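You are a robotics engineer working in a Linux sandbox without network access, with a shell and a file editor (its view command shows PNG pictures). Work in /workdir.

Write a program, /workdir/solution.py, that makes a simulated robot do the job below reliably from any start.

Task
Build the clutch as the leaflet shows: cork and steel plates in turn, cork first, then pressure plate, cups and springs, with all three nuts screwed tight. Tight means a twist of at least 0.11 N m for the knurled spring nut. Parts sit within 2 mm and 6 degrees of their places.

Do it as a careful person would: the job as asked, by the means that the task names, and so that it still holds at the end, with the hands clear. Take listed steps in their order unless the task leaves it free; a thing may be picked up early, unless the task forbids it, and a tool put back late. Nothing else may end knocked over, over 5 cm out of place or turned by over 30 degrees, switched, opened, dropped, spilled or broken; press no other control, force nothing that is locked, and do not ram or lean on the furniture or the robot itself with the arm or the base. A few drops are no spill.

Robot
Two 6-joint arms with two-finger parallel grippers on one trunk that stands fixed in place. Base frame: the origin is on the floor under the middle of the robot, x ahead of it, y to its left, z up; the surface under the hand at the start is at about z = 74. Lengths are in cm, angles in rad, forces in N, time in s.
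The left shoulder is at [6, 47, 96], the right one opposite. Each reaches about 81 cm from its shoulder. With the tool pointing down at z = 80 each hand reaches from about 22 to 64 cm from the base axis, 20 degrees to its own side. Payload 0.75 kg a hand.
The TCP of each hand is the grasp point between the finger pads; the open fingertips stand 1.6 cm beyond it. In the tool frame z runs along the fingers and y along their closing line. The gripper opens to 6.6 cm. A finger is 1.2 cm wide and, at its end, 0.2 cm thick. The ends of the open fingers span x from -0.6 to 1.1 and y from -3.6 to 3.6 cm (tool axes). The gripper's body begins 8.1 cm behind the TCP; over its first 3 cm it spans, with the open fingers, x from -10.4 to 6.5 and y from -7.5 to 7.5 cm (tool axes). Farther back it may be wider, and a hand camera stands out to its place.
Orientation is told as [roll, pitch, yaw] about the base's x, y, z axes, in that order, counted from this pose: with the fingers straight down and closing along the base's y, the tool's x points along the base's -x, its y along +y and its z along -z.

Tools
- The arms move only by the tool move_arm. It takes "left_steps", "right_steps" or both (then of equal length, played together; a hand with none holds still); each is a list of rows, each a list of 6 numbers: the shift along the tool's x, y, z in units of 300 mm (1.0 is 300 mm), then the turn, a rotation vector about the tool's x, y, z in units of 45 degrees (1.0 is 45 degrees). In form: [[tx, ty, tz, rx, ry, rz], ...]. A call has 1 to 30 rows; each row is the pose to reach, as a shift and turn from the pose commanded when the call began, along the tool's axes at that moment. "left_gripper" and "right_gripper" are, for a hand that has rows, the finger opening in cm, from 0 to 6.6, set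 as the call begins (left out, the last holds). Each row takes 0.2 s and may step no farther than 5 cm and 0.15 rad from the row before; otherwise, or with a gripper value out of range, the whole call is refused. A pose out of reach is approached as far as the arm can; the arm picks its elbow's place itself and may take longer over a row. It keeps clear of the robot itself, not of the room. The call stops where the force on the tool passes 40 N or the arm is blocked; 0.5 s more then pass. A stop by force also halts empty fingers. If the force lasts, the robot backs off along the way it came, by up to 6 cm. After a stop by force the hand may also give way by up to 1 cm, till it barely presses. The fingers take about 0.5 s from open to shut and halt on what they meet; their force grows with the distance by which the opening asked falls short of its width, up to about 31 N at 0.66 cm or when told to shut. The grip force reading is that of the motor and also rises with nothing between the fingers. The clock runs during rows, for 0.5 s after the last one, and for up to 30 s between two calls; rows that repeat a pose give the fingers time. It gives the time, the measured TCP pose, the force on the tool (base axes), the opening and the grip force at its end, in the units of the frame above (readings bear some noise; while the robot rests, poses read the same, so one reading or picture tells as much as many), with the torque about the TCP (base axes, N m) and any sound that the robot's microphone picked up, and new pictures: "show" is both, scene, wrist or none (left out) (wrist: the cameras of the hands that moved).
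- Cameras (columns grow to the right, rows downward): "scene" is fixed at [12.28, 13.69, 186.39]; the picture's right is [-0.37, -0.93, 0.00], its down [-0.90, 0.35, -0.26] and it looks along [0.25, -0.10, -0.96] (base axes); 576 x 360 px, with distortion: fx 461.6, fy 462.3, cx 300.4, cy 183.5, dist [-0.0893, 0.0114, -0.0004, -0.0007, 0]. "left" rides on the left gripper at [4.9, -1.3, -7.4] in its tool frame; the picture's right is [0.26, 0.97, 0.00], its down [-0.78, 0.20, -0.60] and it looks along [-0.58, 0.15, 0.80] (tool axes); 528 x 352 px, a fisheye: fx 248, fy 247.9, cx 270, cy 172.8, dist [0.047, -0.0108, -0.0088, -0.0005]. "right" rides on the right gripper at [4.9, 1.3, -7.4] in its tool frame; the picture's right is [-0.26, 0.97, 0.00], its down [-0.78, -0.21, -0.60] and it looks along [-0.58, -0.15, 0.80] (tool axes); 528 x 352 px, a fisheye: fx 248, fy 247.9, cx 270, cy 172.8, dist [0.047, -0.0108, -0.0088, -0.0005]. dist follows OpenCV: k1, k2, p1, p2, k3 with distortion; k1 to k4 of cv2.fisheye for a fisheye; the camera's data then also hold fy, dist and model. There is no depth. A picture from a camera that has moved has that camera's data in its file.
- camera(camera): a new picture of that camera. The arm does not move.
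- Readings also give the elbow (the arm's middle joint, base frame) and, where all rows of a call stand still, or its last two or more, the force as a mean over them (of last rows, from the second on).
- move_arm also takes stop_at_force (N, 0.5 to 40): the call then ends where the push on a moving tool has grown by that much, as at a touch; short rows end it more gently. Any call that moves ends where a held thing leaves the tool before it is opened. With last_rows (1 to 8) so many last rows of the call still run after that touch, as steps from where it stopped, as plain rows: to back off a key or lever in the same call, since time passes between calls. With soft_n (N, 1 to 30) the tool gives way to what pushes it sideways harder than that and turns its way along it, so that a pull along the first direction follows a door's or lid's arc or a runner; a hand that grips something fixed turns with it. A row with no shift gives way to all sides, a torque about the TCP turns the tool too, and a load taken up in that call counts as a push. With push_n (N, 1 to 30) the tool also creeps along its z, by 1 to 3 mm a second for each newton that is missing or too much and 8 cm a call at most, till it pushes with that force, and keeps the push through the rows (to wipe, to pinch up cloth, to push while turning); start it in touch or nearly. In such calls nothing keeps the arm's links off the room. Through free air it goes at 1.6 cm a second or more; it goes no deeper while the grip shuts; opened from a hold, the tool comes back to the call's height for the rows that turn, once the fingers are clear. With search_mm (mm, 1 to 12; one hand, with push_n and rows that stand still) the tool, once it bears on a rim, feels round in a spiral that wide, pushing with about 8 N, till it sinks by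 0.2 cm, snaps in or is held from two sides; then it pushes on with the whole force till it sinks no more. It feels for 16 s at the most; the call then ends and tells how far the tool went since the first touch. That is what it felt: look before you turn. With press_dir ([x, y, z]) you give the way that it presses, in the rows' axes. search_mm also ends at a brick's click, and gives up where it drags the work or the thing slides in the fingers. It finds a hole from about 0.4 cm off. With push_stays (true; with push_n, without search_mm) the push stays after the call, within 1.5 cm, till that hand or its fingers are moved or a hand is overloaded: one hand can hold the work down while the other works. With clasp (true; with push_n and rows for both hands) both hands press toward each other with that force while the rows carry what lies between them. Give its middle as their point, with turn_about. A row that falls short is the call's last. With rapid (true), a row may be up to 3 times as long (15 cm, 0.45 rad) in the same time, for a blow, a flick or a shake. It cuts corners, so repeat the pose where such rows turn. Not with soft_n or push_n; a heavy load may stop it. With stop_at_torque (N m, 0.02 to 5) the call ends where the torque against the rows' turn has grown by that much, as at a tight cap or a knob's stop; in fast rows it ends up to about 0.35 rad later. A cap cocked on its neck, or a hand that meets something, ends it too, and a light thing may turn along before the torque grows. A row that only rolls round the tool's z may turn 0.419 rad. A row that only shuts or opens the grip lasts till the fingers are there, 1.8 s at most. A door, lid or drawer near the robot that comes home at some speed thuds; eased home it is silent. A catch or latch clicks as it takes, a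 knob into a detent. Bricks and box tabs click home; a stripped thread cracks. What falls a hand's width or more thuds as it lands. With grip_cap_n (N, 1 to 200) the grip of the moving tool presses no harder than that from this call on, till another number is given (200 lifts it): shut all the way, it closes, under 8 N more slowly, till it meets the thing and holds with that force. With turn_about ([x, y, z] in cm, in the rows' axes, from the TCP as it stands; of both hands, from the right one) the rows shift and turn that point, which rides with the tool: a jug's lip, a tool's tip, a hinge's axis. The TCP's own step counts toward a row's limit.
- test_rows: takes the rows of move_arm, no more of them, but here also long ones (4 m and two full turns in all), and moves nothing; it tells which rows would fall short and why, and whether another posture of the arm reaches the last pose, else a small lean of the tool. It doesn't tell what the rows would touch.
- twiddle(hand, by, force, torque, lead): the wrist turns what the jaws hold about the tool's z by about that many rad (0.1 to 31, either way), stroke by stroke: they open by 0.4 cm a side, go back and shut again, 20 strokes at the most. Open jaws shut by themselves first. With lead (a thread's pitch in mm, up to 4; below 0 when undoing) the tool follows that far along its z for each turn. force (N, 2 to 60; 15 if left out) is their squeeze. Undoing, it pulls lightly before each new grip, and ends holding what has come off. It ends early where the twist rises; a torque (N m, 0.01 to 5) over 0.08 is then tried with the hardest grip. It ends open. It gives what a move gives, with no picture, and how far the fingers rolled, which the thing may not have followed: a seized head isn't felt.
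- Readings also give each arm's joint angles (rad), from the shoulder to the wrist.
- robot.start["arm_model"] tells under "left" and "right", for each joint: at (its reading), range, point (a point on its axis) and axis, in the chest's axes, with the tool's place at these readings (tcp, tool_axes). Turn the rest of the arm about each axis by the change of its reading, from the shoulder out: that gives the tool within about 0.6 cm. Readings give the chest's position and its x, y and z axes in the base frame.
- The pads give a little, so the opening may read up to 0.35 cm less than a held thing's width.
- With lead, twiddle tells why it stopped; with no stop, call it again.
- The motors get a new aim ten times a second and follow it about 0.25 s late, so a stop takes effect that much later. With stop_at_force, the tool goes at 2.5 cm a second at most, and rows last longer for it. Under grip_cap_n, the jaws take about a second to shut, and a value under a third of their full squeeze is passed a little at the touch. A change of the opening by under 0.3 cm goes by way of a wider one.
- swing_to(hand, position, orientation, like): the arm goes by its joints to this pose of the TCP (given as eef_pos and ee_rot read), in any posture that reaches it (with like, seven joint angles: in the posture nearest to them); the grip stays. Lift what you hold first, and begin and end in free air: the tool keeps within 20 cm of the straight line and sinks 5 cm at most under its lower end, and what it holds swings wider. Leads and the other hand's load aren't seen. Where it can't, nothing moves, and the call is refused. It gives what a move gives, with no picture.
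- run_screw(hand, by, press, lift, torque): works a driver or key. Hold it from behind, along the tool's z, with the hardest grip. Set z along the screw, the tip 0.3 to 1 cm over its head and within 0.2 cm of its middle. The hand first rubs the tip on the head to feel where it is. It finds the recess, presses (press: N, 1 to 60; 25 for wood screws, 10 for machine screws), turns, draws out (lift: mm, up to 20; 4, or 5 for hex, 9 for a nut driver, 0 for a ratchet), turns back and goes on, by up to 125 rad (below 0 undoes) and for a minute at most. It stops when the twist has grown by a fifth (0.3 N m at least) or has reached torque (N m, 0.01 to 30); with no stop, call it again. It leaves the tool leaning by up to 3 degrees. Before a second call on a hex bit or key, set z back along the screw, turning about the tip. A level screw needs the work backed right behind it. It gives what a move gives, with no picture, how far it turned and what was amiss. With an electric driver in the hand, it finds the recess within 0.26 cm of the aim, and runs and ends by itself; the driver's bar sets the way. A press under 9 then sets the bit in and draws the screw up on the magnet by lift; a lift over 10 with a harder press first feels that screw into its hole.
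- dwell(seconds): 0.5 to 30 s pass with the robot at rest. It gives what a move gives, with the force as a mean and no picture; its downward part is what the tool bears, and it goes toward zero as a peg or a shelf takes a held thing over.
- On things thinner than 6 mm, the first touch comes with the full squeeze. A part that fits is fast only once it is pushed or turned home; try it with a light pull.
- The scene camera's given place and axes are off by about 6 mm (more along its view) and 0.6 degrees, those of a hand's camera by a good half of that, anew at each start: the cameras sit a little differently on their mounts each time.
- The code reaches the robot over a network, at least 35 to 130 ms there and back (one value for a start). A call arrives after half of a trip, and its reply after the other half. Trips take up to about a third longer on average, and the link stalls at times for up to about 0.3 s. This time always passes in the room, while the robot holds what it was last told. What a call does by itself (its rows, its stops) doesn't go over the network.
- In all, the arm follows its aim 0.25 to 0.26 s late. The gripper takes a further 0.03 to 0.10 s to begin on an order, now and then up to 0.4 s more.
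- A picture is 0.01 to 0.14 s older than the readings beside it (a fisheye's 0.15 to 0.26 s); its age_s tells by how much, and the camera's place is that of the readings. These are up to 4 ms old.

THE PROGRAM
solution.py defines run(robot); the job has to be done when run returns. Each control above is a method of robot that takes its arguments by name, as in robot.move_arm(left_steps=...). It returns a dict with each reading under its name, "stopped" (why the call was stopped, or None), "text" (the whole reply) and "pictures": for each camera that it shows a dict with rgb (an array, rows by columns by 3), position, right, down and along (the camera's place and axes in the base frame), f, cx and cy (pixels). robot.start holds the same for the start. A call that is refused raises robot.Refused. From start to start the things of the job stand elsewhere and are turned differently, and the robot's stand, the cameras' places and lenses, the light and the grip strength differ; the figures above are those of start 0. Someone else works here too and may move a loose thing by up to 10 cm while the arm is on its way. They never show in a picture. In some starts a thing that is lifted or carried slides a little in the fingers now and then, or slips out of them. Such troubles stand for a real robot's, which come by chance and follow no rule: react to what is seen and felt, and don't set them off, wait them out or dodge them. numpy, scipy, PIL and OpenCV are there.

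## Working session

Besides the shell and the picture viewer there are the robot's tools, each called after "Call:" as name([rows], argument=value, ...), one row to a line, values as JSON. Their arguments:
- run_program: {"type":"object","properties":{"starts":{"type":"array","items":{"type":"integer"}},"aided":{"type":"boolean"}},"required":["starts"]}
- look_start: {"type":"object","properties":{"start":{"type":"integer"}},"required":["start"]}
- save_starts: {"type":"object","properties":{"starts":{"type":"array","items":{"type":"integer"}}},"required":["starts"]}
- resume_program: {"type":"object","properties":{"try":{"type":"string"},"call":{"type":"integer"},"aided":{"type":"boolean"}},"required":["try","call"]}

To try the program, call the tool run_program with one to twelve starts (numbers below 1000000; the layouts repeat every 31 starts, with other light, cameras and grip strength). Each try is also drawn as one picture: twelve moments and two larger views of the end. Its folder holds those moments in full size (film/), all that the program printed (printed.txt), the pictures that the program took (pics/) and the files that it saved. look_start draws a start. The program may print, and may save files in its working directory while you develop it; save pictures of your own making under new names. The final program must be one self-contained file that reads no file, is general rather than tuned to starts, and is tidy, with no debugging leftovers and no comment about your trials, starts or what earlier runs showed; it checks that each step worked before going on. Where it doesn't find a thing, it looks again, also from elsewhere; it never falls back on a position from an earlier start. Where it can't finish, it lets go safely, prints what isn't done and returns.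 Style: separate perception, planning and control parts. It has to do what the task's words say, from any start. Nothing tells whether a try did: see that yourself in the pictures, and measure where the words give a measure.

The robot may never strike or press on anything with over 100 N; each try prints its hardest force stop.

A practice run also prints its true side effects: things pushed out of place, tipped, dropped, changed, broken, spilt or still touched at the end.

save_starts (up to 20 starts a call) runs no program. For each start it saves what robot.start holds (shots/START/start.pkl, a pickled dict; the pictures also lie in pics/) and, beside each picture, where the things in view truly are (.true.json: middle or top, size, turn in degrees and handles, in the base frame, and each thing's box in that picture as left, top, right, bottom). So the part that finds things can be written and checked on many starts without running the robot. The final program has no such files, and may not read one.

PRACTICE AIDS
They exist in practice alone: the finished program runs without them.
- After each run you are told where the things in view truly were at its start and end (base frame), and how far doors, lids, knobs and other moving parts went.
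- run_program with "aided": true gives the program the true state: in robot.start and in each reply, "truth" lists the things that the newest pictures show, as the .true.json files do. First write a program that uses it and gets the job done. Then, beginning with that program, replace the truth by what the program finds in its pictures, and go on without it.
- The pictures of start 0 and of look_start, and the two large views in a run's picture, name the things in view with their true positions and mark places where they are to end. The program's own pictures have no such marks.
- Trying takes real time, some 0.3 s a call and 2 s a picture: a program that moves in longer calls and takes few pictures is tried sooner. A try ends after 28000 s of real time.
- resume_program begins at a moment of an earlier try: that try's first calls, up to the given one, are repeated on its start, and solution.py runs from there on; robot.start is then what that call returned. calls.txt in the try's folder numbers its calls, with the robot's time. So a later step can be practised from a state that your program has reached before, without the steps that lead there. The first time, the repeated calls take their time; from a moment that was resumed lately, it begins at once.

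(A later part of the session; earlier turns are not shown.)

View /workdir/runs/025_start110/film.png

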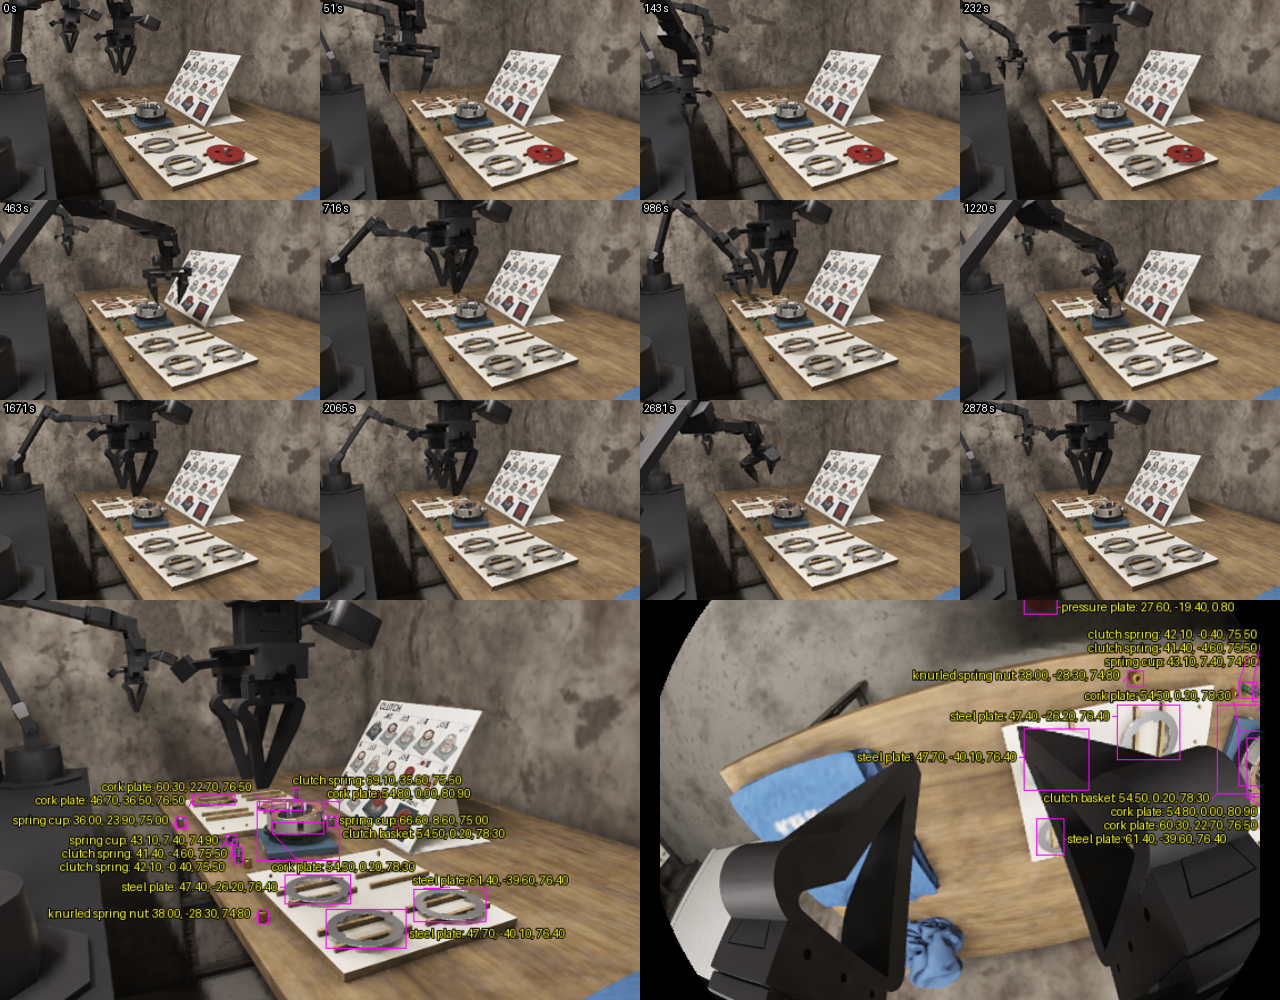

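```bash
cd /workdir; head -c 9000 runs/025_start110/notes.txt; wc src/*
```

```text
[6] basket [56.13 -0.35 74.24] yaw -93.0 lean 0.4 0.45407663989855024
[7] leaflet [35.25 -3.68  0.23] yaw -4.5 lean 0.1 0.6949225587626774
[24] suspect steel plate 0.25 [ 17.61 -22.17  74.83] yaw -30.7 lean 4.0
[25] identify steel plate [ 16.08 -16.98  74.92] yaw 0.7 lean 4.5 0.18 253 ('TRUE', [47.2, -26.3, 76.4], -102.0, 0)
[25] suspect cork plate 0.62 [47.37 36.16 76.48] yaw 24.0 lean 0.2
[25] suspect cork plate 0.56 [47.37 22.24 76.4 ] yaw -20.9 lean 0.6
[25] suspect cork plate 0.46 [60.91 22.25 76.53] yaw -9.4 lean 0.4
[27] identify cork plate [60.97 22.29 76.53] yaw -9.1 lean 0.2 0.69 288 ('TRUE', [60.3, 22.7, 76.5], -69.0, 0)
[27] suspect cork plate 0.43 [60.89 36.12 76.63] yaw -15.0 lean 0.7
[28] identify cork plate [61.01 36.1  76.54] yaw -15.1 lean 0.6 0.71 288 ('TRUE', [60.3, 36.5, 76.5], -75.0, 0)
[28] suspect spring cup 0.24 [36.91 23.59 75.4 ] yaw 0.0 lean 0.0
[29] identify spring cup [36.6  23.62 75.02] yaw 0.0 lean 0.0 0.68 69 ('TRUE', [36.0, 23.9, 75.0], -142.0, 0)
[29]    there spring cup 0.68 0.53 0.92
[29] suspect spring cup 0.20 [43.66  6.84 75.4 ] yaw 0.0 lean 0.0
[30] identify spring cup [43.69  7.07 74.89] yaw -90.9 lean 82.0 0.46 64 ('TRUE', [43.1, 7.4, 74.9], -174.0, 82)
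[30]    there spring cup 0.46 0.25 0.93
[32] identify spring cup [43.65  7.09 74.87] yaw -90.4 lean 82.2 0.53 62 ('TRUE', [43.1, 7.4, 74.9], -174.0, 82)
[32]    there spring cup 0.53 0.42 0.96
[32] identify spring cup [43.63  6.99 74.81] yaw -88.8 lean 81.9 0.53 64 ('TRUE', [43.1, 7.4, 74.9], -174.0, 82)
[32]    there spring cup 0.53 0.35 0.98
[32] suspect spring cup 0.16 [ 57.41 -45.16  75.4 ] yaw 0.0 lean 0.0
[34] identify spring cup [ 57.74 -46.16  74.91] yaw -97.9 lean 82.2 0.21 68 ('TRUE', [66.6, 8.6, 75.0], 34.0, 0)
[34]    there spring cup 0.21 0.06 0.97
[34] suspect spring cup 0.15 [ 32.41 -45.16  75.4 ] yaw 0.0 lean 0.0
[35] identify spring cup [ 30.83 -45.71  74.94] yaw -30.3 lean 82.2 0.21 64 ('TRUE', [43.1, 7.4, 74.9], -174.0, 82)
[35]    there spring cup 0.21 0.13 0.99
[35] suspect spring cup 0.14 [ 21.91 -45.41  75.4 ] yaw 0.0 lean 0.0
[36] TEXT right hand out of reach, approached as far as the arm can: row 5 (row 5: the arm would meet the robot's body; short by 0.4 cm and 0.0 rad)
[36] identify spring cup [ 21.06 -46.23  74.92] yaw -121.2 lean 82.3 0.25 64 ('TRUE', [43.1, 7.4, 74.9], -174.0, 82)
[36]    there spring cup 0.25 0.14 0.99
[36] suspect spring cup 0.12 [ 16.91 -16.91  75.4 ] yaw 0.0 lean 0.0
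[37] TEXT right hand out of reach, approached as far as the arm can: row 25 (row 25: the arm would meet the robot's body; short by 0.7 cm and 0.052 rad)
[37] identify spring cup [ 19.06 -14.95  76.38] yaw 0.0 lean 0.0 0.15 67 ('TRUE', [43.1, 7.4, 74.9], -174.0, 82)
[37]    there spring cup 0.15 0.11 0.98
[37] suspect spring cup 0.11 [56.16 34.34 75.4 ] yaw 0.0 lean 0.0
[39] identify spring cup [57.08 34.08 76.29] yaw -145.1 lean 82.1 0.26 82 ('TRUE', [36.0, 23.9, 75.0], -142.0, 0)
[39]    there spring cup 0.26 0.21 0.42
[39] suspect spring cup 0.11 [ 14.41 -36.66  75.4 ] yaw 0.0 lean 0.0
[41] identify spring cup [ 13.87 -36.53  74.92] yaw 53.1 lean 82.2 0.35 66 ('TRUE', [43.1, 7.4, 74.9], -174.0, 82)
[41]    there spring cup 0.35 0.09 0.99
[41] suspect nut 0.22 [36.66 -0.66 75.4 ] yaw 0.0 lean 0.0
[42] identify nut [36.94 -0.64 74.78] yaw -0.0 lean 0.1 0.57 94 ('TRUE', [38.0, -28.3, 74.8], 102.0, 0)
[42]    there nut 0.57 0.43 0.95
[42] suspect nut 0.22 [42.66 -7.91 75.4 ] yaw 0.0 lean 0.0
[43] identify nut [42.8  -8.09 74.86] yaw 0.0 lean 0.1 0.44 90 ('TRUE', [38.0, -28.3, 74.8], 102.0, 0)
[43]    there nut 0.44 0.37 0.57
[43] suspect nut 0.22 [ 38.16 -28.16  75.4 ] yaw 0.0 lean 0.0
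[44] identify nut [ 38.47 -28.6   74.87] yaw 0.0 lean 0.1 0.43 90 ('TRUE', [38.0, -28.3, 74.8], 102.0, 0)
[44]    there nut 0.43 0.34 0.45
[44] suspect spring 0.43 [41.91 -4.66 75.4 ] yaw 0.0 lean 0.0
[45] identify spring [42.03 -4.94 75.4 ] yaw 0.0 lean 0.4 0.60 100 ('TRUE', [41.4, -4.6, 75.5], 7.0, 0)
[45]    there spring 0.60 0.51 0.98
[45] suspect spring 0.32 [42.66 -0.66 75.4 ] yaw 0.0 lean 0.0
[46] identify spring [42.74 -0.81 75.51] yaw -0.0 lean 0.2 0.63 100 ('TRUE', [42.1, -0.4, 75.5], -147.0, 0)
[46]    there spring 0.63 0.52 0.98
[46] STOCK [('steel plate', 3), ('pressure plate', 1), ('spring cup', 1), ('spring', 1)]
[46] SEAT cork plate sim 175 real 267
[46] MOVE cork plate 1.71 left 30 True [61.01 36.1  76.54] yaw -15.1 lean 0.6
[48] sight cork plate [60.94 36.13 76.67] yaw -15.1 lean 0.0 0.62 252 [-0.07  0.04  0.13] ('TRUE', [60.3, 36.5, 76.5], -75.0, 0)
[49] sight cork plate [60.96 36.12 76.67] yaw -15.2 lean 0.0 0.58 238 [ 0.03 -0.01  0.  ] ('TRUE', [60.3, 36.5, 76.5], -75.0, 0)
[50]     edge -0.64 [-0.08 -0.   -0.18 -0.01]
[51]     edge -0.96 [ 0.03 -0.03  0.2  -0.01]
[52] gap 1.72 of 1.8099999999999996 [-0.07  0.11 -0.15 -0.  ]
[53] held [ 0.02 -0.05 -0.13 -1.1  -0.42 -1.32] 0.52 195 gap 1.72 [60.9  35.85 81.5 ] yaw -73.5 lean 0.5 ('TRUE', [60.2, 36.2, 81.3], -73.0, 1)
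[54] STOPPED stopped in row 8 (left hand): the held thing left the tool; the commanded pose is now the measured one
[54] SETBACK a part slipped out of the fingers
[56] suspect cork plate 0.63 [60.37 35.52 76.66] yaw -8.6 lean 0.2
[56] MOVE cork plate 2.25 left 30 True [60.37 35.52 76.66] yaw -8.6 lean 0.2
[57] sight cork plate [60.44 35.55 76.65] yaw -8.8 lean 0.5 0.69 195 [ 0.07  0.04 -0.01] ('TRUE', [59.8, 35.9, 76.5], -68.0, 0)
[58] sight cork plate [60.4  35.51 76.67] yaw -8.7 lean 0.3 0.57 192 [-0.04 -0.04  0.02] ('TRUE', [59.8, 35.9, 76.5], -68.0, 0)
[59]     edge -0.82 [ 0.02 -0.05  0.14 -0.01]
[60]     edge -0.72 [-0.03  0.05 -0.01 -0.  ]
[61]     edge -0.19 [-0.   -0.02 -0.1   0.  ]
[62]     edge -0.16 [ 0.14 -0.08  0.13  0.  ]
[63]     edge 0.00 [ 0.17 -0.09  0.03 -0.  ]
[64]     edge 0.00 [-0.07 -0.04  0.04  0.  ]
[65]     edge 0.30 [ 0.07 -0.03  0.32 -0.  ]
[66]     edge 0.32 [ 0.09  0.04  0.12 -0.  ]
[67] gap 1.7 of 1.8099999999999996 [ 0.09  0.09 -0.01  0.  ]
[68] held [ 0.14  0.07 -0.11  1.08  0.4   1.03] 0.54 194 gap 1.70 [60.22 35.35 81.25] yaw 169.9 lean 0.8 ('TRUE', [59.6, 35.7, 81.1], -70.0, 1)
[69] held [ 0.01 -0.02  0.    0.   -0.17  0.21] 0.58 194 gap 1.70 [55.83 -0.94 86.08] yaw 86.3 lean 0.7 ('TRUE', [55.2, -0.5, 85.9], -154.0, 1)
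[69]   basket 0.55 208 [56.16 -1.05 74.02] yaw -93.4 lean 0.2 ('TRUE', [55.4, -0.6, 78.3], -94.0, 0)
[69]   in basket [-0.07 -0.37 12.06] yaw 179.7 lean 0.7
[71]     edge -0.89 [0.05 0.03 0.2  0.01]
[71] held [-0.   -0.01  0.01  0.06  0.03  0.05] 0.60 194 gap 1.70 [56.14 -1.08 83.41] yaw 86.2 lean 0.6 ('TRUE', [55.5, -0.7, 83.2], -154.0, 1)
[71]   basket 0.48 265 [56.2  -1.07 74.1 ] yaw -93.3 lean 0.1 ('TRUE', [55.4, -0.6, 78.3], -94.0, 0)
[71]   in basket [ 0.02 -0.05  9.31] yaw 179.5 lean 0.7
[71] lined [0.05 0.02 0.29 0.01]
[72]     edge -1.73 [ 0.1  -0.09 -0.02  0.  ]
[72] held [-0.01 -0.01  0.01 -0.05 -0.07  0.03] 0.60 194 gap 1.70 [56.1  -0.98 81.69] yaw 86.4 lean 0.7 ('TRUE', [55.5, -0.6, 81.5], -153.0, 1)
[72]   basket 0.43 215 [56.17 -1.01 74.03] yaw -93.8 lean 0.3 ('TRUE', [55.4, -0.6, 78.3], -94.0, 0)
[72]   in basket [ 0.01 -0.08  7.67] yaw -179.8 lean 1.0
[72] lined [ 0.08 -0.   -0.09 -0.  ]
[73]     edge -0.67 [ 0.12 -0.06  0.52 -0.  ]
[73] lowered [ 0.12 -0.06  0.29 -0.  ]
[74] opened 2.33 from 1.70
[75]   basket 0.54 352 [56.2  -1.07 74.  ] yaw -93.6 lean 0.3 ('TRUE', [55.4, -0.6, 78.3], -94.0, 0)
[75]   seat fits [0.46 0.16 0.15 0.15 0.14 0.15 0.17 0.18 0.14 0.16 0.16 0.23 0.14 0.18 0.16 0.17 0.15]
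[75]   seat fit [-0.05 -0.07  4.43] yaw -0.1 lean 0.2 0.57 104
[75]    redness 0.30
[75] LAID cork plate hang -0.06 [-0.05 -0.07  4.43] yaw -0.1 lean 0.2 want [0.  0.  4.5] yaw 0.0 lean 0.0 ('TRUE', [55.5, -0.5, 78.3], -154.0, 0) ('TRUE', [55.4, -0.6, 78.3], -94.0, 0)
[75] SEAT steel plate sim 226 real 331
[83] suspect pressure plate 0.43 [47.52 22.44 76.62] yaw -39.0 lean 2.5
[84] identify pressure plate [47.32 22.46 76.33] yaw -20.6 lean 3.2 0.44 162 ('TRUE', [60.8, -40.8, 77.3], -72.0, 0)
[84] suspect pressure plate 0.43 [50.42 22.04 74.51] yaw -36.2 lean 1.3
[85] identify pressure plate [48.78 29.08 75.21] yaw 14.2 lean 3.3 0.22 145 ('TRUE', [60.8, -40.8, 77.3], -72.0, 0)
[85] suspect pressure plate 0.40 [60.94 22.41 76.67] yaw -22.9 lean 1.9
[86] identify pressure plate [61.12 22.29 76.4 ] yaw -25.8 lean 1.4 0.41 159 ('TRUE', [60.8, -40.8, 77.3], -72.0, 0)
[86] suspect pressure plate 0.38 [54.5   1.23 76.64] yaw -6.7 lean 3.3
[87] identify pressure plate [59.77 -2.1  76.98] yaw 1.5 lean 5.8 0.30 154 ('TRUE', [60.8, -40.8, 77.3], -72.0, 0)
[87] suspect pressure plate 0.33 [47.48 36.34 76.64] yaw 40.2 lean 2.0
[88] identify pressure plate [47.34 36.1  76.32] yaw 30.5 lean 4.5 0.39 162 ('TRUE', [60.8, -40.8, 77.3], -72.0, 0)
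[97] suspect pressure plate 0.66 [ 61.09 -41.2   76.25] yaw 17.6 lean 0.6
[97] ASIDE pressure plate 0.02 right
[98] sight pressure plate [ 61.14 -41.31  76.57] yaw 17.6 lean 0.3 0.76 147 [ 0.05 -0.11  0.32] ('TRUE', [60.8, -40.8, 77.3], -72.0, 0)
[99] sight pressure plate [ 61.0   207    814   6652 src/a_geometry.py
   488   2644  21688 src/b_shapes.py
   440   2889  23330 src/c_vision.py
   146    730   7336 src/d_calibration.py
   230   1527  13650 src/e_scene.py
   117    750   6285 src/h_space.py
   398   2692  22363 src/i_plan.py
   228   1323  11867 src/k_arm.py
   192    806   8291 src/l_work.py
   140    805   7470 src/m_survey.py
   167    915   8784 src/n_fit.py
   123    585   5861 src/o_nut.py
   153    581   6460 src/p_job.py
  3029  17061 150037 total
```

```bash
cd /workdir; cat src/a_geometry.py src/b_shapes.py src/c_vision.py
```

```text
import itertools
from collections import namedtuple
from contextlib import suppress

import cv2
import numpy as np
from scipy.spatial.transform import Rotation

cv2.setNumThreads(1)

TABLE = 74.0
UP = np.array([0.0, 0.0, 1.0])
DOWNWARD = np.diag([-1.0, 1.0, -1.0])
DEG = np.pi / 180
SIDES = {"left": 1, "right": -1}


class Setback(Exception):
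    """A step did not work out, and can be tried again."""


class Slip(Setback):
    """What the fingers held has left them."""


class Impasse(Exception):
    """The job cannot go on."""


def first(option):
    return option[0]


# --------------------------------------------------------------------------
# Geometry: poses are 4 x 4 matrices, lengths are in cm
# --------------------------------------------------------------------------

def turn(vector):
    return cv2.Rodrigues(np.asarray(vector, float))[0]


def turn_vector(rotation):
    return Rotation.from_matrix(rotation).as_rotvec()


def rot_x(angle):
    c, s = np.cos(angle), np.sin(angle)
    return np.array([[1, 0, 0], [0, c, -s], [0, s, c]])


def rot_y(angle):
    c, s = np.cos(angle), np.sin(angle)
    return np.array([[c, 0, s], [0, 1, 0], [-s, 0, c]])


def rot_z(angle):
    c, s = np.cos(angle), np.sin(angle)
    return np.array([[c, -s, 0], [s, c, 0], [0, 0, 1]])


def pose(rotation=None, place=(0, 0, 0)):
    matrix = np.eye(4)
    if rotation is not None:
        matrix[:3, :3] = rotation
    matrix[:3, 3] = place
    return matrix


def flat_pose(x, y, z, yaw=0.0):
    return pose(rot_z(yaw), (x, y, z))


def inverse(matrix):
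    return pose(matrix[:3, :3].T, -matrix[:3, :3].T @ matrix[:3, 3])


def apply(matrix, points):
    return np.asarray(points) @ matrix[:3, :3].T + matrix[:3, 3]


def step_pose(step):
    """The pose of a shift and a rotation vector."""
    return pose(turn(step[3:]), step[:3])


def step_between(start, end):
    """Shift and rotation vector from one pose to another, in the first one's axes."""
    change = inverse(start) @ end
    return np.r_[change[:3, 3], turn_vector(change[:3, :3])]


def blend(start, end, share):
    return start @ step_pose(share * step_between(start, end))


def shifted(matrix, shift):
    return pose(matrix[:3, :3], matrix[:3, 3] + shift)


def raised(matrix, height):
    return shifted(matrix, height * UP)


def rolled(tool, pivot, angle):
    """A pose turned about a line along its z through a point of its own frame."""
    return tool @ pose(rot_z(angle), pivot - rot_z(angle) @ pivot)


def swivelled(tool, pivot, angle):
    """A pose turned clockwise about the vertical through a point of its own frame."""
    centre = apply(tool, pivot)
    return pose(rot_z(-angle), centre - rot_z(-angle) @ centre) @ tool


def yaw_of(matrix):
    return np.arctan2(matrix[1, 0] - matrix[0, 1], matrix[0, 0] + matrix[1, 1])


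def lean_of(matrix):
    """Angle between a pose's z axis and the vertical."""
    return np.arccos(np.clip(matrix[2, 2], -1, 1))


def wrap(angle, period=2 * np.pi):
    return (angle + period / 2) % period - period / 2


def unit(vector):
    return vector / (np.linalg.norm(vector, axis=-1, keepdims=True) + 1e-12)


def apart(a, b):
    """Horizontal distance between two poses."""
    return np.hypot(*(a[:2, 3] - b[:2, 3]))


def heading(angle):
    return np.array([np.cos(angle), np.sin(angle), 0.0])


def box_distance(points, low, high):
    """Signed distance from points to an axis-aligned box."""
    excess = np.maximum(np.asarray(low) - points, points - np.asarray(high))
    return np.linalg.norm(np.maximum(excess, 0), axis=-1) + np.minimum(excess.max(-1), 0)


def cylinder_distance(points, radius, low, high):
    """Signed distance from points to a cylinder about the z axis."""
    across = np.hypot(points[..., 0], points[..., 1]) - radius
    along = np.maximum(low - points[..., 2], points[..., 2] - high)
    outside = np.hypot(np.maximum(across, 0), np.maximum(along, 0))
    return outside + np.minimum(np.maximum(across, along), 0)


class Linkage:
    """Kinematics of one arm.

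    Its joints are heading, shoulder (from upright), elbow (from straight),
    forearm roll, wrist pitch and wrist roll.
    """

    def __init__(self, model, chest):
        points = np.array(model["point"])
        self.shoulder = points[1] + chest
        self.upper = np.linalg.norm(points[3] - points[1])
        self.fore = np.linalg.norm(points[5] - points[3])
        self.hand = np.linalg.norm(model["tcp"] - points[5])

    def forward(self, q):
        upper = rot_z(q[0]) @ rot_y(q[1])
        fore = upper @ rot_y(q[2])
        hand = fore @ rot_z(q[3]) @ rot_y(q[4]) @ rot_z(q[5])
        reach = self.upper * upper[:, 2] + self.fore * fore[:, 2] + self.hand * hand[:, 2]
        return pose(hand, self.shoulder + reach)

    def axes(self, q):
        """The direction of each joint's axis and a point on it."""
        turns, frame = [], np.eye(3)
        for angle, about in zip(q, (rot_z, rot_y, rot_y, rot_z, rot_y, rot_z)):
            frame = frame @ about(angle)
            turns.append(frame)
        elbow = self.shoulder + self.upper * turns[1][:, 2]
        wrist = elbow + self.fore * turns[2][:, 2]
        return (np.array([frame[:, k] for frame, k in zip(turns, (2, 1, 1, 2, 1, 2))]),
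                np.array([self.shoulder, self.shoulder, elbow, wrist, wrist, wrist]))

    def joints(self, tool, least_elbow=0.0):
        """The joints for a pose, or for the nearest one that leaves the elbow so much bent."""
        wrist = tool[:3, 3] - self.hand * tool[:3, 2] - self.shoulder
        cosine = (wrist @ wrist - self.upper ** 2 - self.fore ** 2) / (2 * self.upper * self.fore)
        elbow = np.arccos(np.clip(cosine, -1, np.cos(least_elbow)))
        shoulder = np.arctan2(np.hypot(wrist[0], wrist[1]), wrist[2]) - np.arctan2(
            self.fore * np.sin(elbow), self.upper + self.fore * np.cos(elbow))
        bearing = np.arctan2(wrist[1], wrist[0])
        hand = (rot_z(bearing) @ rot_y(shoulder + elbow)).T @ tool[:3, :3]
        return np.array([bearing, shoulder, elbow, np.arctan2(hand[1, 2], hand[0, 2]),
                         np.arccos(np.clip(hand[2, 2], -1, 1)),
                         np.arctan2(hand[2, 1], -hand[2, 0])])

    def levers(self, q):
        """How far the hand lies out from the shoulder, the elbow and the wrist, in arm lengths."""
        hand = 0.4 * self.hand * (np.sin(q[1] + q[2]) * np.cos(q[4])
                                  + np.cos(q[1] + q[2]) * np.sin(q[4]) * np.cos(q[3]))
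        fore = hand + self.fore * np.sin(q[1] + q[2])
        return np.array([fore + self.upper * np.sin(q[1]), fore, hand]) / (self.upper + self.fore)


# --------------------------------------------------------------------------
# Perception: the shapes of things, as the edges that an eye sees of them
#
# edges(eye) gives points, tangents and whether each is in sight, all in the
# thing's own frame.
# --------------------------------------------------------------------------

def arc(radius, height, count, start=0.0, end=2 * np.pi, centre=(0, 0)):
    angle = start + (np.arange(count) + 0.5) / count * (end - start)
    cos, sin, zero = np.cos(angle), np.sin(angle), np.zeros(count)
    return (np.c_[centre[0] + radius * cos, centre[1] + radius * sin, zero + height],
            np.c_[-sin, cos, zero])


def line(start, end, count):
    start, end = np.array(start, float), np.array(end, float)
    share = (np.arange(count)[:, None] + 0.5) / count
    return start + share * (end - start), np.tile(unit(end - start), (count, 1))


def joined(pieces):
    return tuple(np.concatenate(column) for column in zip(*pieces))


def repeated(pieces, count):
    """Edges copied evenly round the z axis."""
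    points, tangents = joined(pieces)
    turns = [rot_z(2 * np.pi * k / count).T for k in range(count)]
    return joined([(points @ r, tangents @ r) for r in turns])


def rectangle(low, high, height, count):
    corners = [(low[0], low[1]), (high[0], low[1]), (high[0], high[1]), (low[0], high[1])]
    return joined([line((*corners[k - 1], height), (*corners[k], height), count) for k in range(4)])


def flanks(eye, radius, low, high, count, centre=(0, 0)):
    """The two outline edges of an upright cylinder."""
    offset = eye[:2] - np.asarray(centre)
    spread = np.arccos(min(radius / (np.hypot(*offset) + 1e-9), 1.0))
    bearing = np.arctan2(offset[1], offset[0])
    feet = [centre + radius * heading(bearing + side * spread)[:2] for side in (-1, 1)]
    return joined([line((*foot, low), (*foot, high), count) for foot in feet])


def sight_at(points, eye, height):
    """Where the lines of sight from points to the eye pass a height."""
    share = (height - points[:, 2]) / (eye[2] - points[:, 2])
    return points + share[:, None] * (eye - points)


def everything(edges):
    return (*edges, np.ones(len(edges[0]), bool))


def screened(screens, place, points, eye):
    """Whether any of some things hides each point of a shape that stands at a place."""
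    hidden = np.zeros(len(points), bool)
    for screen in screens:
        local = inverse(screen.pose) @ place
        hidden |= screen.shape.hides(apply(local, points), apply(local, eye))
    return hidden


class Thing:
    """Something in the room: its shape and where it was last seen."""

    def __init__(self, shape, place):
        self.shape, self.pose = shape, place


class Screened:
    """A shape near a place, less the edges that other things hide from one camera."""

    def __init__(self, shape, place, screens, camera):
        eye = apply(inverse(place), camera[:3, 3])
        self.shape, self.open = shape, ~screened(screens, place, shape.edges(eye)[0], eye)

    def edges(self, eye):
        points, tangents, seen = self.shape.edges(eye)
        return points, tangents, seen & self.open


class Fingertips:
    """The outlines of the two fingertips, in the tool's frame."""

    far, near, end, thick = -0.15, 0.8, 1.6, 0.27
    far_slope, near_slope, toe_in, back_slope = 0.36, 0.207, 0.1, 0.415

    def __init__(self, gap):
        self.gap = gap

    def corners(self, side, rise):
        """Far and near corners of the pad, then of the back, at a height over the tip."""
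        pad = self.gap / 2 + self.toe_in * rise
        back = self.gap / 2 + min(self.thick + self.back_slope * rise, 2.5)
        return np.array([(x, side * y, self.end - rise) for y in (pad, back) for x in (
            self.far - self.far_slope * rise, self.near + self.near_slope * rise)])

    def ends(self):
        return np.r_[self.corners(-1, 0), self.corners(1, 0)]

    def edges(self, eye):
        pieces = []
        for side in (-1, 1):
            tip, upper = self.corners(side, 0), self.corners(side, 2.5)
            pieces += [line(tip[0], tip[1], 10), line(tip[0], upper[0], 14), line(tip[3], upper[3], 14)]
        return everything(joined(pieces))

    def hulls(self):
        """Convex pieces that enclose the fingers."""
        for side in (-1, 1):
            yield np.r_[self.corners(side, 0), self.corners(side, 5.4)]
            yield np.r_[self.corners(side, 4), self.corners(side, 8.5)]
            yield np.array([(x, side * (self.gap / 2 + y), z) for y in (0.4, 2.45) for x, z in (
                (1.8, -3.8), (2.65, -4.6), (2.95, -5.2), (2.9, -5.9), (2.2, -7.5), (0, -7.5))])


class Tray:
    """A white board with four pairs of rails; its frame lies on the table amid the rails."""

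    name, size = "tray", 24.0
    half_depth, inner, outer, top, peg_top = 13.55, 19.65, 13.45, 1.4, 2.3
    rail_top, rail_half_length, rail_half_width, rail_spacing = 2.3, 5.5, 0.3, 2.2
    slot_x, slot_y = 6.8, 6.9

    def __init__(self, side):
        self.side = side

    def bounds(self):
        ends = sorted((self.side * self.outer, -self.side * self.inner))
        return np.array([-self.half_depth, ends[0]]), np.array([self.half_depth, ends[1]])

    def slots(self):
        return np.array([(x * self.slot_x, y * self.slot_y) for x in (-1, 1) for y in (-1, 1)])

    def rails(self):
        return np.array([slot + (0, side * self.rail_spacing) for slot in self.slots() for side in (-1, 1)])

    def pegs(self):
        return np.array([(x, -16.8 * self.side) for x in np.linspace(-10.4, 10.4, 4 + self.side)])

    def spots(self):
        """The corners and the pegs, which look like small parts from afar."""
        low, high = self.bounds()
        return np.r_[list(itertools.product(*zip(low + 0.6, high - 0.6))), self.pegs()]

    def rests(self):
        """Where a plate can lie clear of the board: on two rails, or on a rail and a corner peg."""
        return np.r_[self.slots(), [(x, -12.55 * self.side) for x in (-9.75, 9.75)]]

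    def sidings(self):
        """Where a plate can lie on the table just beyond the board's outer edge."""
        return [(x, self.side * (self.outer + 6.6)) for x in (-7, -1, 5)]

    def distance(self, points):
        low, high = self.bounds()
        rail = np.array([self.rail_half_length, self.rail_half_width, self.rail_top])
        rails = box_distance(points[:, None] - np.c_[self.rails(), np.zeros(8)], -rail, rail)
        pegs = cylinder_distance(points[:, None] - np.c_[self.pegs(), np.zeros(4 + self.side)], 0.25, 0, self.peg_top)
        return np.c_[box_distance(points, (*low, 0), (*high, self.top)), rails, pegs].min(axis=1)

    def outline(self):
        rails = [line((x - 3, y, 0), (x + 3, y, 0), 8) for x, y in self.rails()]
        return joined([rectangle(*self.bounds(), 0, 50)] + rails)

    def edges(self, eye):
        pieces = [rectangle(*self.bounds(), self.top, 50)]
        for x, y in self.rails():
            for side in (-1, 1):
                edge = y + side * self.rail_half_width
                pieces.append(line((x - 2.4, edge, self.rail_top), (x + 2.4, edge, self.rail_top), 5))
        return everything(joined(pieces))


class Leaflet:
    """A board that leans back on a stand; its frame lies amid its lower edge, with x to the back."""

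    name, size = "leaflet", 38.0
    half_width, length, lean, foot = 21.0, 29.7, 30 * DEG, 0.7

    def board(self):
        return pose(rot_y(self.lean), (0, 0, self.foot))

    def corners(self):
        return apply(self.board(), [(0, side * self.half_width, rise) for side, rise in (
            (-1, 0), (1, 0), (1, self.length), (-1, self.length))])

    def hulls(self):
        """The leaflet but for its lowest strip, before which a part may stand."""
        return [self.corners() + (2.5, 0, 3)]

    def edges(self, eye):
        corners = self.corners()
        return everything(joined([line(corners[k - 1], corners[k], 40) for k in range(4)]))

    def distance(self, points):
        return box_distance(apply(inverse(self.board()), points),
                            (0, -self.half_width, -10), (25, self.half_width, self.length))


class Part:
    """What the loose parts share: they are round and reach from `bottom` to `top` along their z."""

    let_go = 0.5

    def hides(self, points, eye):
        """Whether the part lies between each point and the eye."""
< truncated lines 416-856 >
...NTER_LINEAR):
    grid = np.ascontiguousarray(pixels, np.float32)
    grid = grid.reshape(-1, 1, 2) if grid.ndim < 3 else grid.reshape(-1, *grid.shape[-2:])
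    return cv2.remap(image, grid, None, method).reshape(pixels.shape[:-1] + image.shape[2:])


def disc(radius):
    steps = np.arange(-int(radius), int(radius) + 1)
    return (np.hypot(steps[:, None], steps) <= radius).astype(np.float32)


def edge_scores(picture, shape, poses, blur=1.5):
    """How well a shape's edges match the picture at each of some poses close to each other."""
    poses = np.asarray(poses)
    points, tangents, seen = shape.edges(picture.eye_in(poses[len(poses) // 2]))
    keep = np.flatnonzero(seen)[::1 + seen.sum() // 260]
    points, tangents, scores = points[keep].astype(np.float32), tangents[keep].astype(np.float32), []
    for local in np.array_split((inverse(picture.camera) @ poses).astype(np.float32), 1 + len(poses) // 300):
        turns = local[:, :3, :3].transpose(0, 2, 1)
        places = points @ turns + local[:, None, :3, 3]
        pixels = picture.pixels(places)
        x, y = np.moveaxis(picture.pixels(places + 0.02 * tangents @ turns) - pixels, -1, 0)
        field = sample(picture.edge_directions(blur), pixels)
        match = (field[..., 0] * (y * y - x * x) - field[..., 1] * 2 * x * y) / (x * x + y * y + 1e-9)
        scores.append(match.sum(axis=1) / (picture.shows(pixels).sum(axis=1) + 0.25 * len(keep)))
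    return np.concatenate(scores)


def slid(start, reach, spacing, yaws=(0.0,)):
    """Poses on a level grid round a pose, each turned about its own z by the yaws."""
    count = int(round(reach / spacing))
    shifts = np.arange(-count, count + 1) * spacing
    turned = np.array([start @ pose(rot_z(yaw)) for yaw in yaws])
    poses = np.tile(turned, (len(shifts), len(shifts), 1, 1, 1))
    poses[..., 0, 3] += shifts[:, None, None]
    poses[..., 1, 3] += shifts[None, :, None]
    return poses.reshape(-1, 4, 4)


def edge_offsets(picture, place, points, tangents, spread):
    """Looks across each model edge for the picture's edges.

    Gives the offsets in pixels, their weights, how the offsets answer a step of the
    shape, and how well each point is borne out where it stands.
    """
    local = inverse(picture.camera) @ place
    places = apply(local, points)
    pixels = picture.pixels(places)
    motion = np.stack([(picture.pixels(places + 1e-3 * local[:3, k]) - pixels) / 1e-3 for k in range(3)], -1)
    along = unit(np.einsum("nij,nj->ni", motion, tangents))
    across = np.c_[along[:, 1], -along[:, 0]]
    pull = np.einsum("ni,nij->nj", across, motion)
    reach = 2.5 * spread + 1.5
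    offsets = np.linspace(-reach, reach, 2 * int(min(reach / 0.5, max(12, reach))) + 1)
    probes = pixels[:, None] + offsets[None, :, None] * across[:, None]
    slope_x, slope_y = sample(picture.slope_x, probes), sample(picture.slope_y, probes)
    normal = np.linalg.norm(slope_x * across[:, :1, None] + slope_y * across[:, 1:, None], axis=2)
    skew = np.linalg.norm(slope_x * along[:, :1, None] + slope_y * along[:, 1:, None], axis=2)
    before, here, after = normal[:, :-2], normal[:, 1:-1], normal[:, 2:]
    peak = (here > before) & (here >= after) & picture.shows(probes)[:, 1:-1]
    nudge = np.clip(0.5 * (after - before) / np.maximum(2 * here - before - after, 1e-6), -0.5, 0.5)
    found = offsets[1:-1] + nudge * (offsets[1] - offsets[0])
    strength = peak * np.maximum(here ** 2 - 3 * skew[:, 1:-1] ** 2, 0)
    strength /= strength + picture.faint ** 2 + 0.1 * strength.max(axis=1, keepdims=True)
    chance = strength * np.exp(-0.5 * (found / spread) ** 2)
    total = chance.sum(axis=1) + 1e-9
    mean = (chance * found).sum(axis=1) / total
    variance = (chance * found ** 2).sum(axis=1) / total - mean ** 2
    weight = total / (total + 0.25) / (variance + 0.15 + 0.1 * spread ** 2)
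    borne = (strength * np.exp(-0.5 * (found / 0.7) ** 2)).max(axis=1)
    return mean, weight, np.c_[pull, np.cross(points, pull)], borne


def doubt(shift, rise, lean, spin):
    """Information matrix of a guessed pose from its spreads in cm and degrees."""
    return np.diag(1 / np.array([shift, shift, rise, lean * DEG, lean * DEG, spin * DEG]) ** 2)


def in_axes(information, rotation):
    """An information matrix for a frame whose axes are the columns of a rotation."""
    both = np.kron(np.eye(2), rotation)
    return both.T @ information @ both


def fit_shape(picture, shape, guess, prior, spreads=(2.5, 2, 1.5, 1, 0.8, 0.7), start=None):
    """Draws a shape onto the picture's edges; `prior` tells how far the guess is trusted."""
    place = guess if start is None else start
    for spread in spreads:
        points, tangents, seen = shape.edges(picture.eye_in(place))
        seen = seen & picture.shows(picture.project(apply(place, points)))
        if seen.sum() < 8:
            return Fit(guess, np.zeros((6, 6)), 0.0, 0)
        for _ in range(2):
            offset, weight, answer, borne = edge_offsets(picture, place, points[seen], tangents[seen], spread)
            weighted = 0.15 * answer.T * weight
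            information = weighted @ answer
            step = np.linalg.solve(information + prior, weighted @ offset + prior @ step_between(place, guess))
            place = place @ step_pose(step)
    return Fit(place, information, borne.mean(), int(seen.sum()))


def find_fingertips(picture, gap):
    """Fits the fingertips in a picture whose camera is placed in the tool's frame, least surely along its view."""
    sight = unit(Fingertips(0).ends().mean(axis=0) - picture.camera[:3, 3])
    across = unit(np.cross(sight, (0, 1, 0)))
    shape, axes, steps = Fingertips(gap), np.array([across, np.cross(sight, across), sight]), np.arange(-1.1, 1.11, 0.1)
    poses = np.array([pose(None, shift @ axes) for shift in itertools.product(steps, steps, 2.2 * steps)])
    return fit_shape(picture, shape, np.eye(4), in_axes(doubt(0.4, 0.8, 0.35, 0.35), axes),
                     start=poses[np.argmax(edge_scores(picture, shape, poses, 2))])


def merit(fit):
    """How surely a fit shows its shape: well borne out along much of its edges."""
    return fit.support * fit.count / (fit.count + 25)


def find_tray(picture, tray, centre, reach):
    """Looks for a tray near a point on the table; the camera's pose may be far off."""
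    view = LevelView(picture, centre + tray.top * UP, reach + tray.size, 0.4)
    matches = view.matches(tray.outline(), np.arange(-20, 21, 4) * DEG, 0.7, 2)
    return max((fit_shape(picture, tray, raised(place, -tray.top), doubt(2, 2, 4, 3), WIDE_SPREADS)
                for _, place in matches), key=merit)


def find_leaflet(picture, leaflet, guess):
    poses = slid(guess, 16, 1.0, np.arange(-16, 17, 4) * DEG)
    best = np.argsort(-edge_scores(picture, leaflet, poses, 4))[:40:8]
    return max((fit_shape(picture, leaflet, poses[k], doubt(2, 0.3, 0.5, 3), WIDE_SPREADS) for k in best), key=merit)


def turned_fit(picture, shape, guess, prior):
    """Fits a round shape whose centre is about known but not its turn."""
    period = 2 * np.pi / shape.symmetry
    poses = slid(guess, 0.2, 0.2, np.arange(-period / 2, period / 2, 3 * DEG))
    start = poses[np.argmax(edge_scores(picture, shape, poses, 1.0))]
    return fit_shape(picture, shape, start, prior)


def screened_fit(picture, shape, guess, prior, screens):
    """Fits a shape that lies very close to a guess, and that other things partly hide."""
    return fit_shape(picture, Screened(shape, guess, screens, picture.camera), guess, prior, (2, 1.2, 0.8, 0.7))


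def best_turned(picture, shape, fit, prior, screens=()):
    """A part's fit, or one at another turn about its axis if that is clearly better borne out."""
    if not shape.symmetry:
        return fit
    period = 2 * np.pi / shape.symmetry
    poses = slid(fit.pose, 0, 1, wrap(np.arange(6 * DEG, period - 5 * DEG, 2 * DEG), period))
    scores = edge_scores(picture, shape, poses, 1.0).astype(np.float32)
    other = max((screened_fit(picture, shape, poses[k], prior, screens) for k, _ in peaks_of(scores[:, None], 3, 3)), key=merit)
    return other if merit(other) > merit(fit) + 0.03 else fit


def find_plates(picture, shape, centre, reach, count, prior):
    """Fits of a kind of plate that lies about level with a point and within reach of it."""
    view = LevelView(picture, centre, reach + 6, 0.16)
    return [turned_fit(picture, shape, place, prior)
            for score, place in view.matches(shape.outline(), [0.0], 0.16, count) if score > 0.12]


def nearby_fit(picture, shape, guess, prior, reach=0.6):
    """Fits a shape that lies close to a guess."""
    poses = slid(guess, reach, 0.15, (-2 * DEG, 0, 2 * DEG))
    return fit_shape(picture, shape, guess, prior, start=poses[np.argmax(edge_scores(picture, shape, poses))])


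def filling(picture, shape, place):
    """How much a small part's outline is filled with its tint, and how much the tint lies just outside it."""
    steps = np.arange(-2.6, 2.61, 0.2)
    sight = unit(place[:3, 3] - picture.camera[:3, 3])
    across = unit(np.cross(sight, picture.camera[:3, 0]))
    plane = (place[:3, 3] + steps[:, None, None] * across + steps[:, None] * np.cross(sight, across)).reshape(-1, 3)
    rays = plane[:, None] + steps[4:-4:2, None] * unit(plane - picture.camera[:3, 3])[:, None]
    depth = cylinder_distance(apply(inverse(place), rays), shape.radius, shape.bottom, shape.top).min(axis=1)
    pixels = picture.project(plane)
    like, shown = likeness(tones_of(sample(picture.colour, pixels)), shape.tint), picture.shows(pixels)
    return [np.sum(like[zone & shown]) / (np.sum(zone & shown) + 1) for zone in (
        depth < -0.05, (depth > 0.15) & (depth < 0.5))]


def all_round(picture, shape, place):
    """How well the weakest third of a small part's outline is borne out."""
    points, tangents, seen = shape.edges(picture.eye_in(place))
    pixels = picture.project(apply(place, points))
    seen = seen & picture.shows(pixels)
    if seen.sum() < 15:
        return 0.0
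    x, y = (pixels[seen] - picture.project(place[:3, 3])).T
    share = np.exp(5 * np.cos(np.arctan2(y, x)[:, None] - np.arange(12) * np.pi / 6) - 5)
    sectors = edge_offsets(picture, place, points[seen], tangents[seen], 0.8)[3] @ share / (share.sum(axis=0) + 0.5)
    return np.sort(sectors[share.sum(axis=0) > 1])[:4].mean()


def step_across(picture, place, radius, height):
    """How much the lightness of a round body changes across a circle on it."""
    x, y, _ = picture.eye_in(place)
    arcs = [arc(radius, height + shift, 16, np.arctan2(y, x) - 1.1, np.arctan2(y, x) + 1.1)[0] for shift in (-0.17, 0.17)]
    below, above = (tones_of(sample(picture.colour, picture.project(apply(place, points))))[:, 0] for points in arcs)
    return np.abs(above - below).mean()


def is_lying(place):
    return abs(place[2, 2]) < 0.7


def best_slid(picture, shape, guess, reach, spacing):
    """The score and the pose of the best match of a shape within reach of a guess."""
    poses = slid(guess, reach, spacing)
    scores = edge_scores(picture, shape, poses, 1.2)
    return scores.max(), poses[np.argmax(scores)]


def resting_fit(picture, shape, start):
    """Fits a small part that rests about as given."""
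    prior = in_axes(doubt(0.4, 0.12, 0.5, 6 if is_lying(start) else 0.5), start[:3, :3])
    return fit_shape(picture, shape, start, prior, (1.5, 1, 0.8, 0.7))


def is_there(picture, shape, fit, expected=False):
    """Whether a fit truly shows a part; less is asked where the part is `expected`."""
    if isinstance(shape, Plate):
        return merit(fit) > (0.3 if expected else 0.4)
    fill, outline = filling(picture, shape, fit.pose)[0], all_round(picture, shape, fit.pose)
    note('   there', shape.name, '%.2f %.2f %.2f' % (fit.support, outline, fill))
    if isinstance(shape, Cup):
        return fill > 0.3 and outline > 0.18 if expected else fill > 0.55 and outline > 0.23
    return outline > 0.1 and fill > (0.3 if expected or outline > 0.22 else 0.55)


def is_mounted(picture, shape, fit, basket):
    """Whether a fit shows a part in the basket, whose own edges are easily taken for the part's."""
    if isinstance(shape, Cup):
        return merit(fit) > 0.32
    if isinstance(shape, Sleeve):
        note('   fill %.2f' % filling(picture, shape, fit.pose)[0])
        return filling(picture, shape, fit.pose)[0] > (0.45 if isinstance(shape, Nut) else 0.36)
    face = shape.face()
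    pixels = picture.project(apply(fit.pose, face))
    seen = picture.shows(pixels) & ~screened([basket], fit.pose, face + 0.3 * UP, picture.eye_in(fit.pose))
    if seen.sum() < 20 or merit(fit) < 0.25:
        return False
    low, high = shape.redness
    note('   redness %.2f' % np.median(tones_of(sample(picture.colour, pixels[seen]))[:, 1]))
    return low < np.median(tones_of(sample(picture.colour, pixels[seen]))[:, 1]) < high


def likelihood(picture, shape, fit):
    """A measure by which to choose among fits of a small part."""
    inside, outside = filling(picture, shape, fit.pose)
    return 0.5 * fit.support + 0.5 * all_round(picture, shape, fit.pose) + 0.3 * (inside - outside) + 0.04 * fit.pose[2, 2]


def find_sleeve(picture, shape, feet):
    """Fits a small part that stands or lies in any way near one of some points."""
    starts = [best_slid(picture, shape, shifted(rest, foot), 1.8, 0.15) for foot in feet for rest in shape.rests()]
    starts.sort(key=lambda start: -start[0] - (not is_lying(start[1])))
    fit = max((resting_fit(picture, shape, start) for _, start in starts[:8 + 2 * len(feet)]),
              key=lambda fit: likelihood(picture, shape, fit))
    if isinstance(shape, Nut) and is_lying(fit.pose):
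        steps = [step_across(picture, fit.pose, shape.collar, side * shape.shoulder) for side in (1, -1)]
        fit = resting_fit(picture, shape, fit.pose @ pose(rot_x(np.pi * np.argmax(steps))))
    return fit


def find_basket(picture, basket, centre, reach, yaw=None):
    """Looks for the basket near a point: first for its blue base, then for its wall; a known yaw is favoured."""
    view = LevelView(picture, centre + basket.base_top * UP, reach + 8, 0.4)
    blue = view.free * (view.colour[..., 2] > 1.2 * view.colour[..., 0] + 4)
    around = cv2.filter2D(blue, -1, disc(9.5 / view.pitch), borderType=cv2.BORDER_CONSTANT)
    base = view.points[around >= 0.9 * around.max()].mean(axis=0)
    view = LevelView(picture, np.array([*base[:2], TABLE + basket.wall_top]), 11, 0.16)
    fits = [turned_fit(picture, basket, raised(place, -basket.wall_top), doubt(0.6, 0.5, 1, 3))
            for _, place in view.matches(basket.outline(), [0.0], 0.16, 3)]
    best = max(fits, key=merit)
    return max((fit_shape(picture, basket, best.pose @ pose(rot_z(k * np.pi / 3)), doubt(0.6, 0.5, 1, 3))
                for k in range(6)),
               key=lambda fit: merit(fit) + 0.12 * (yaw is not None and abs(wrap(yaw_of(fit.pose) - yaw)) < np.pi / 6))
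```

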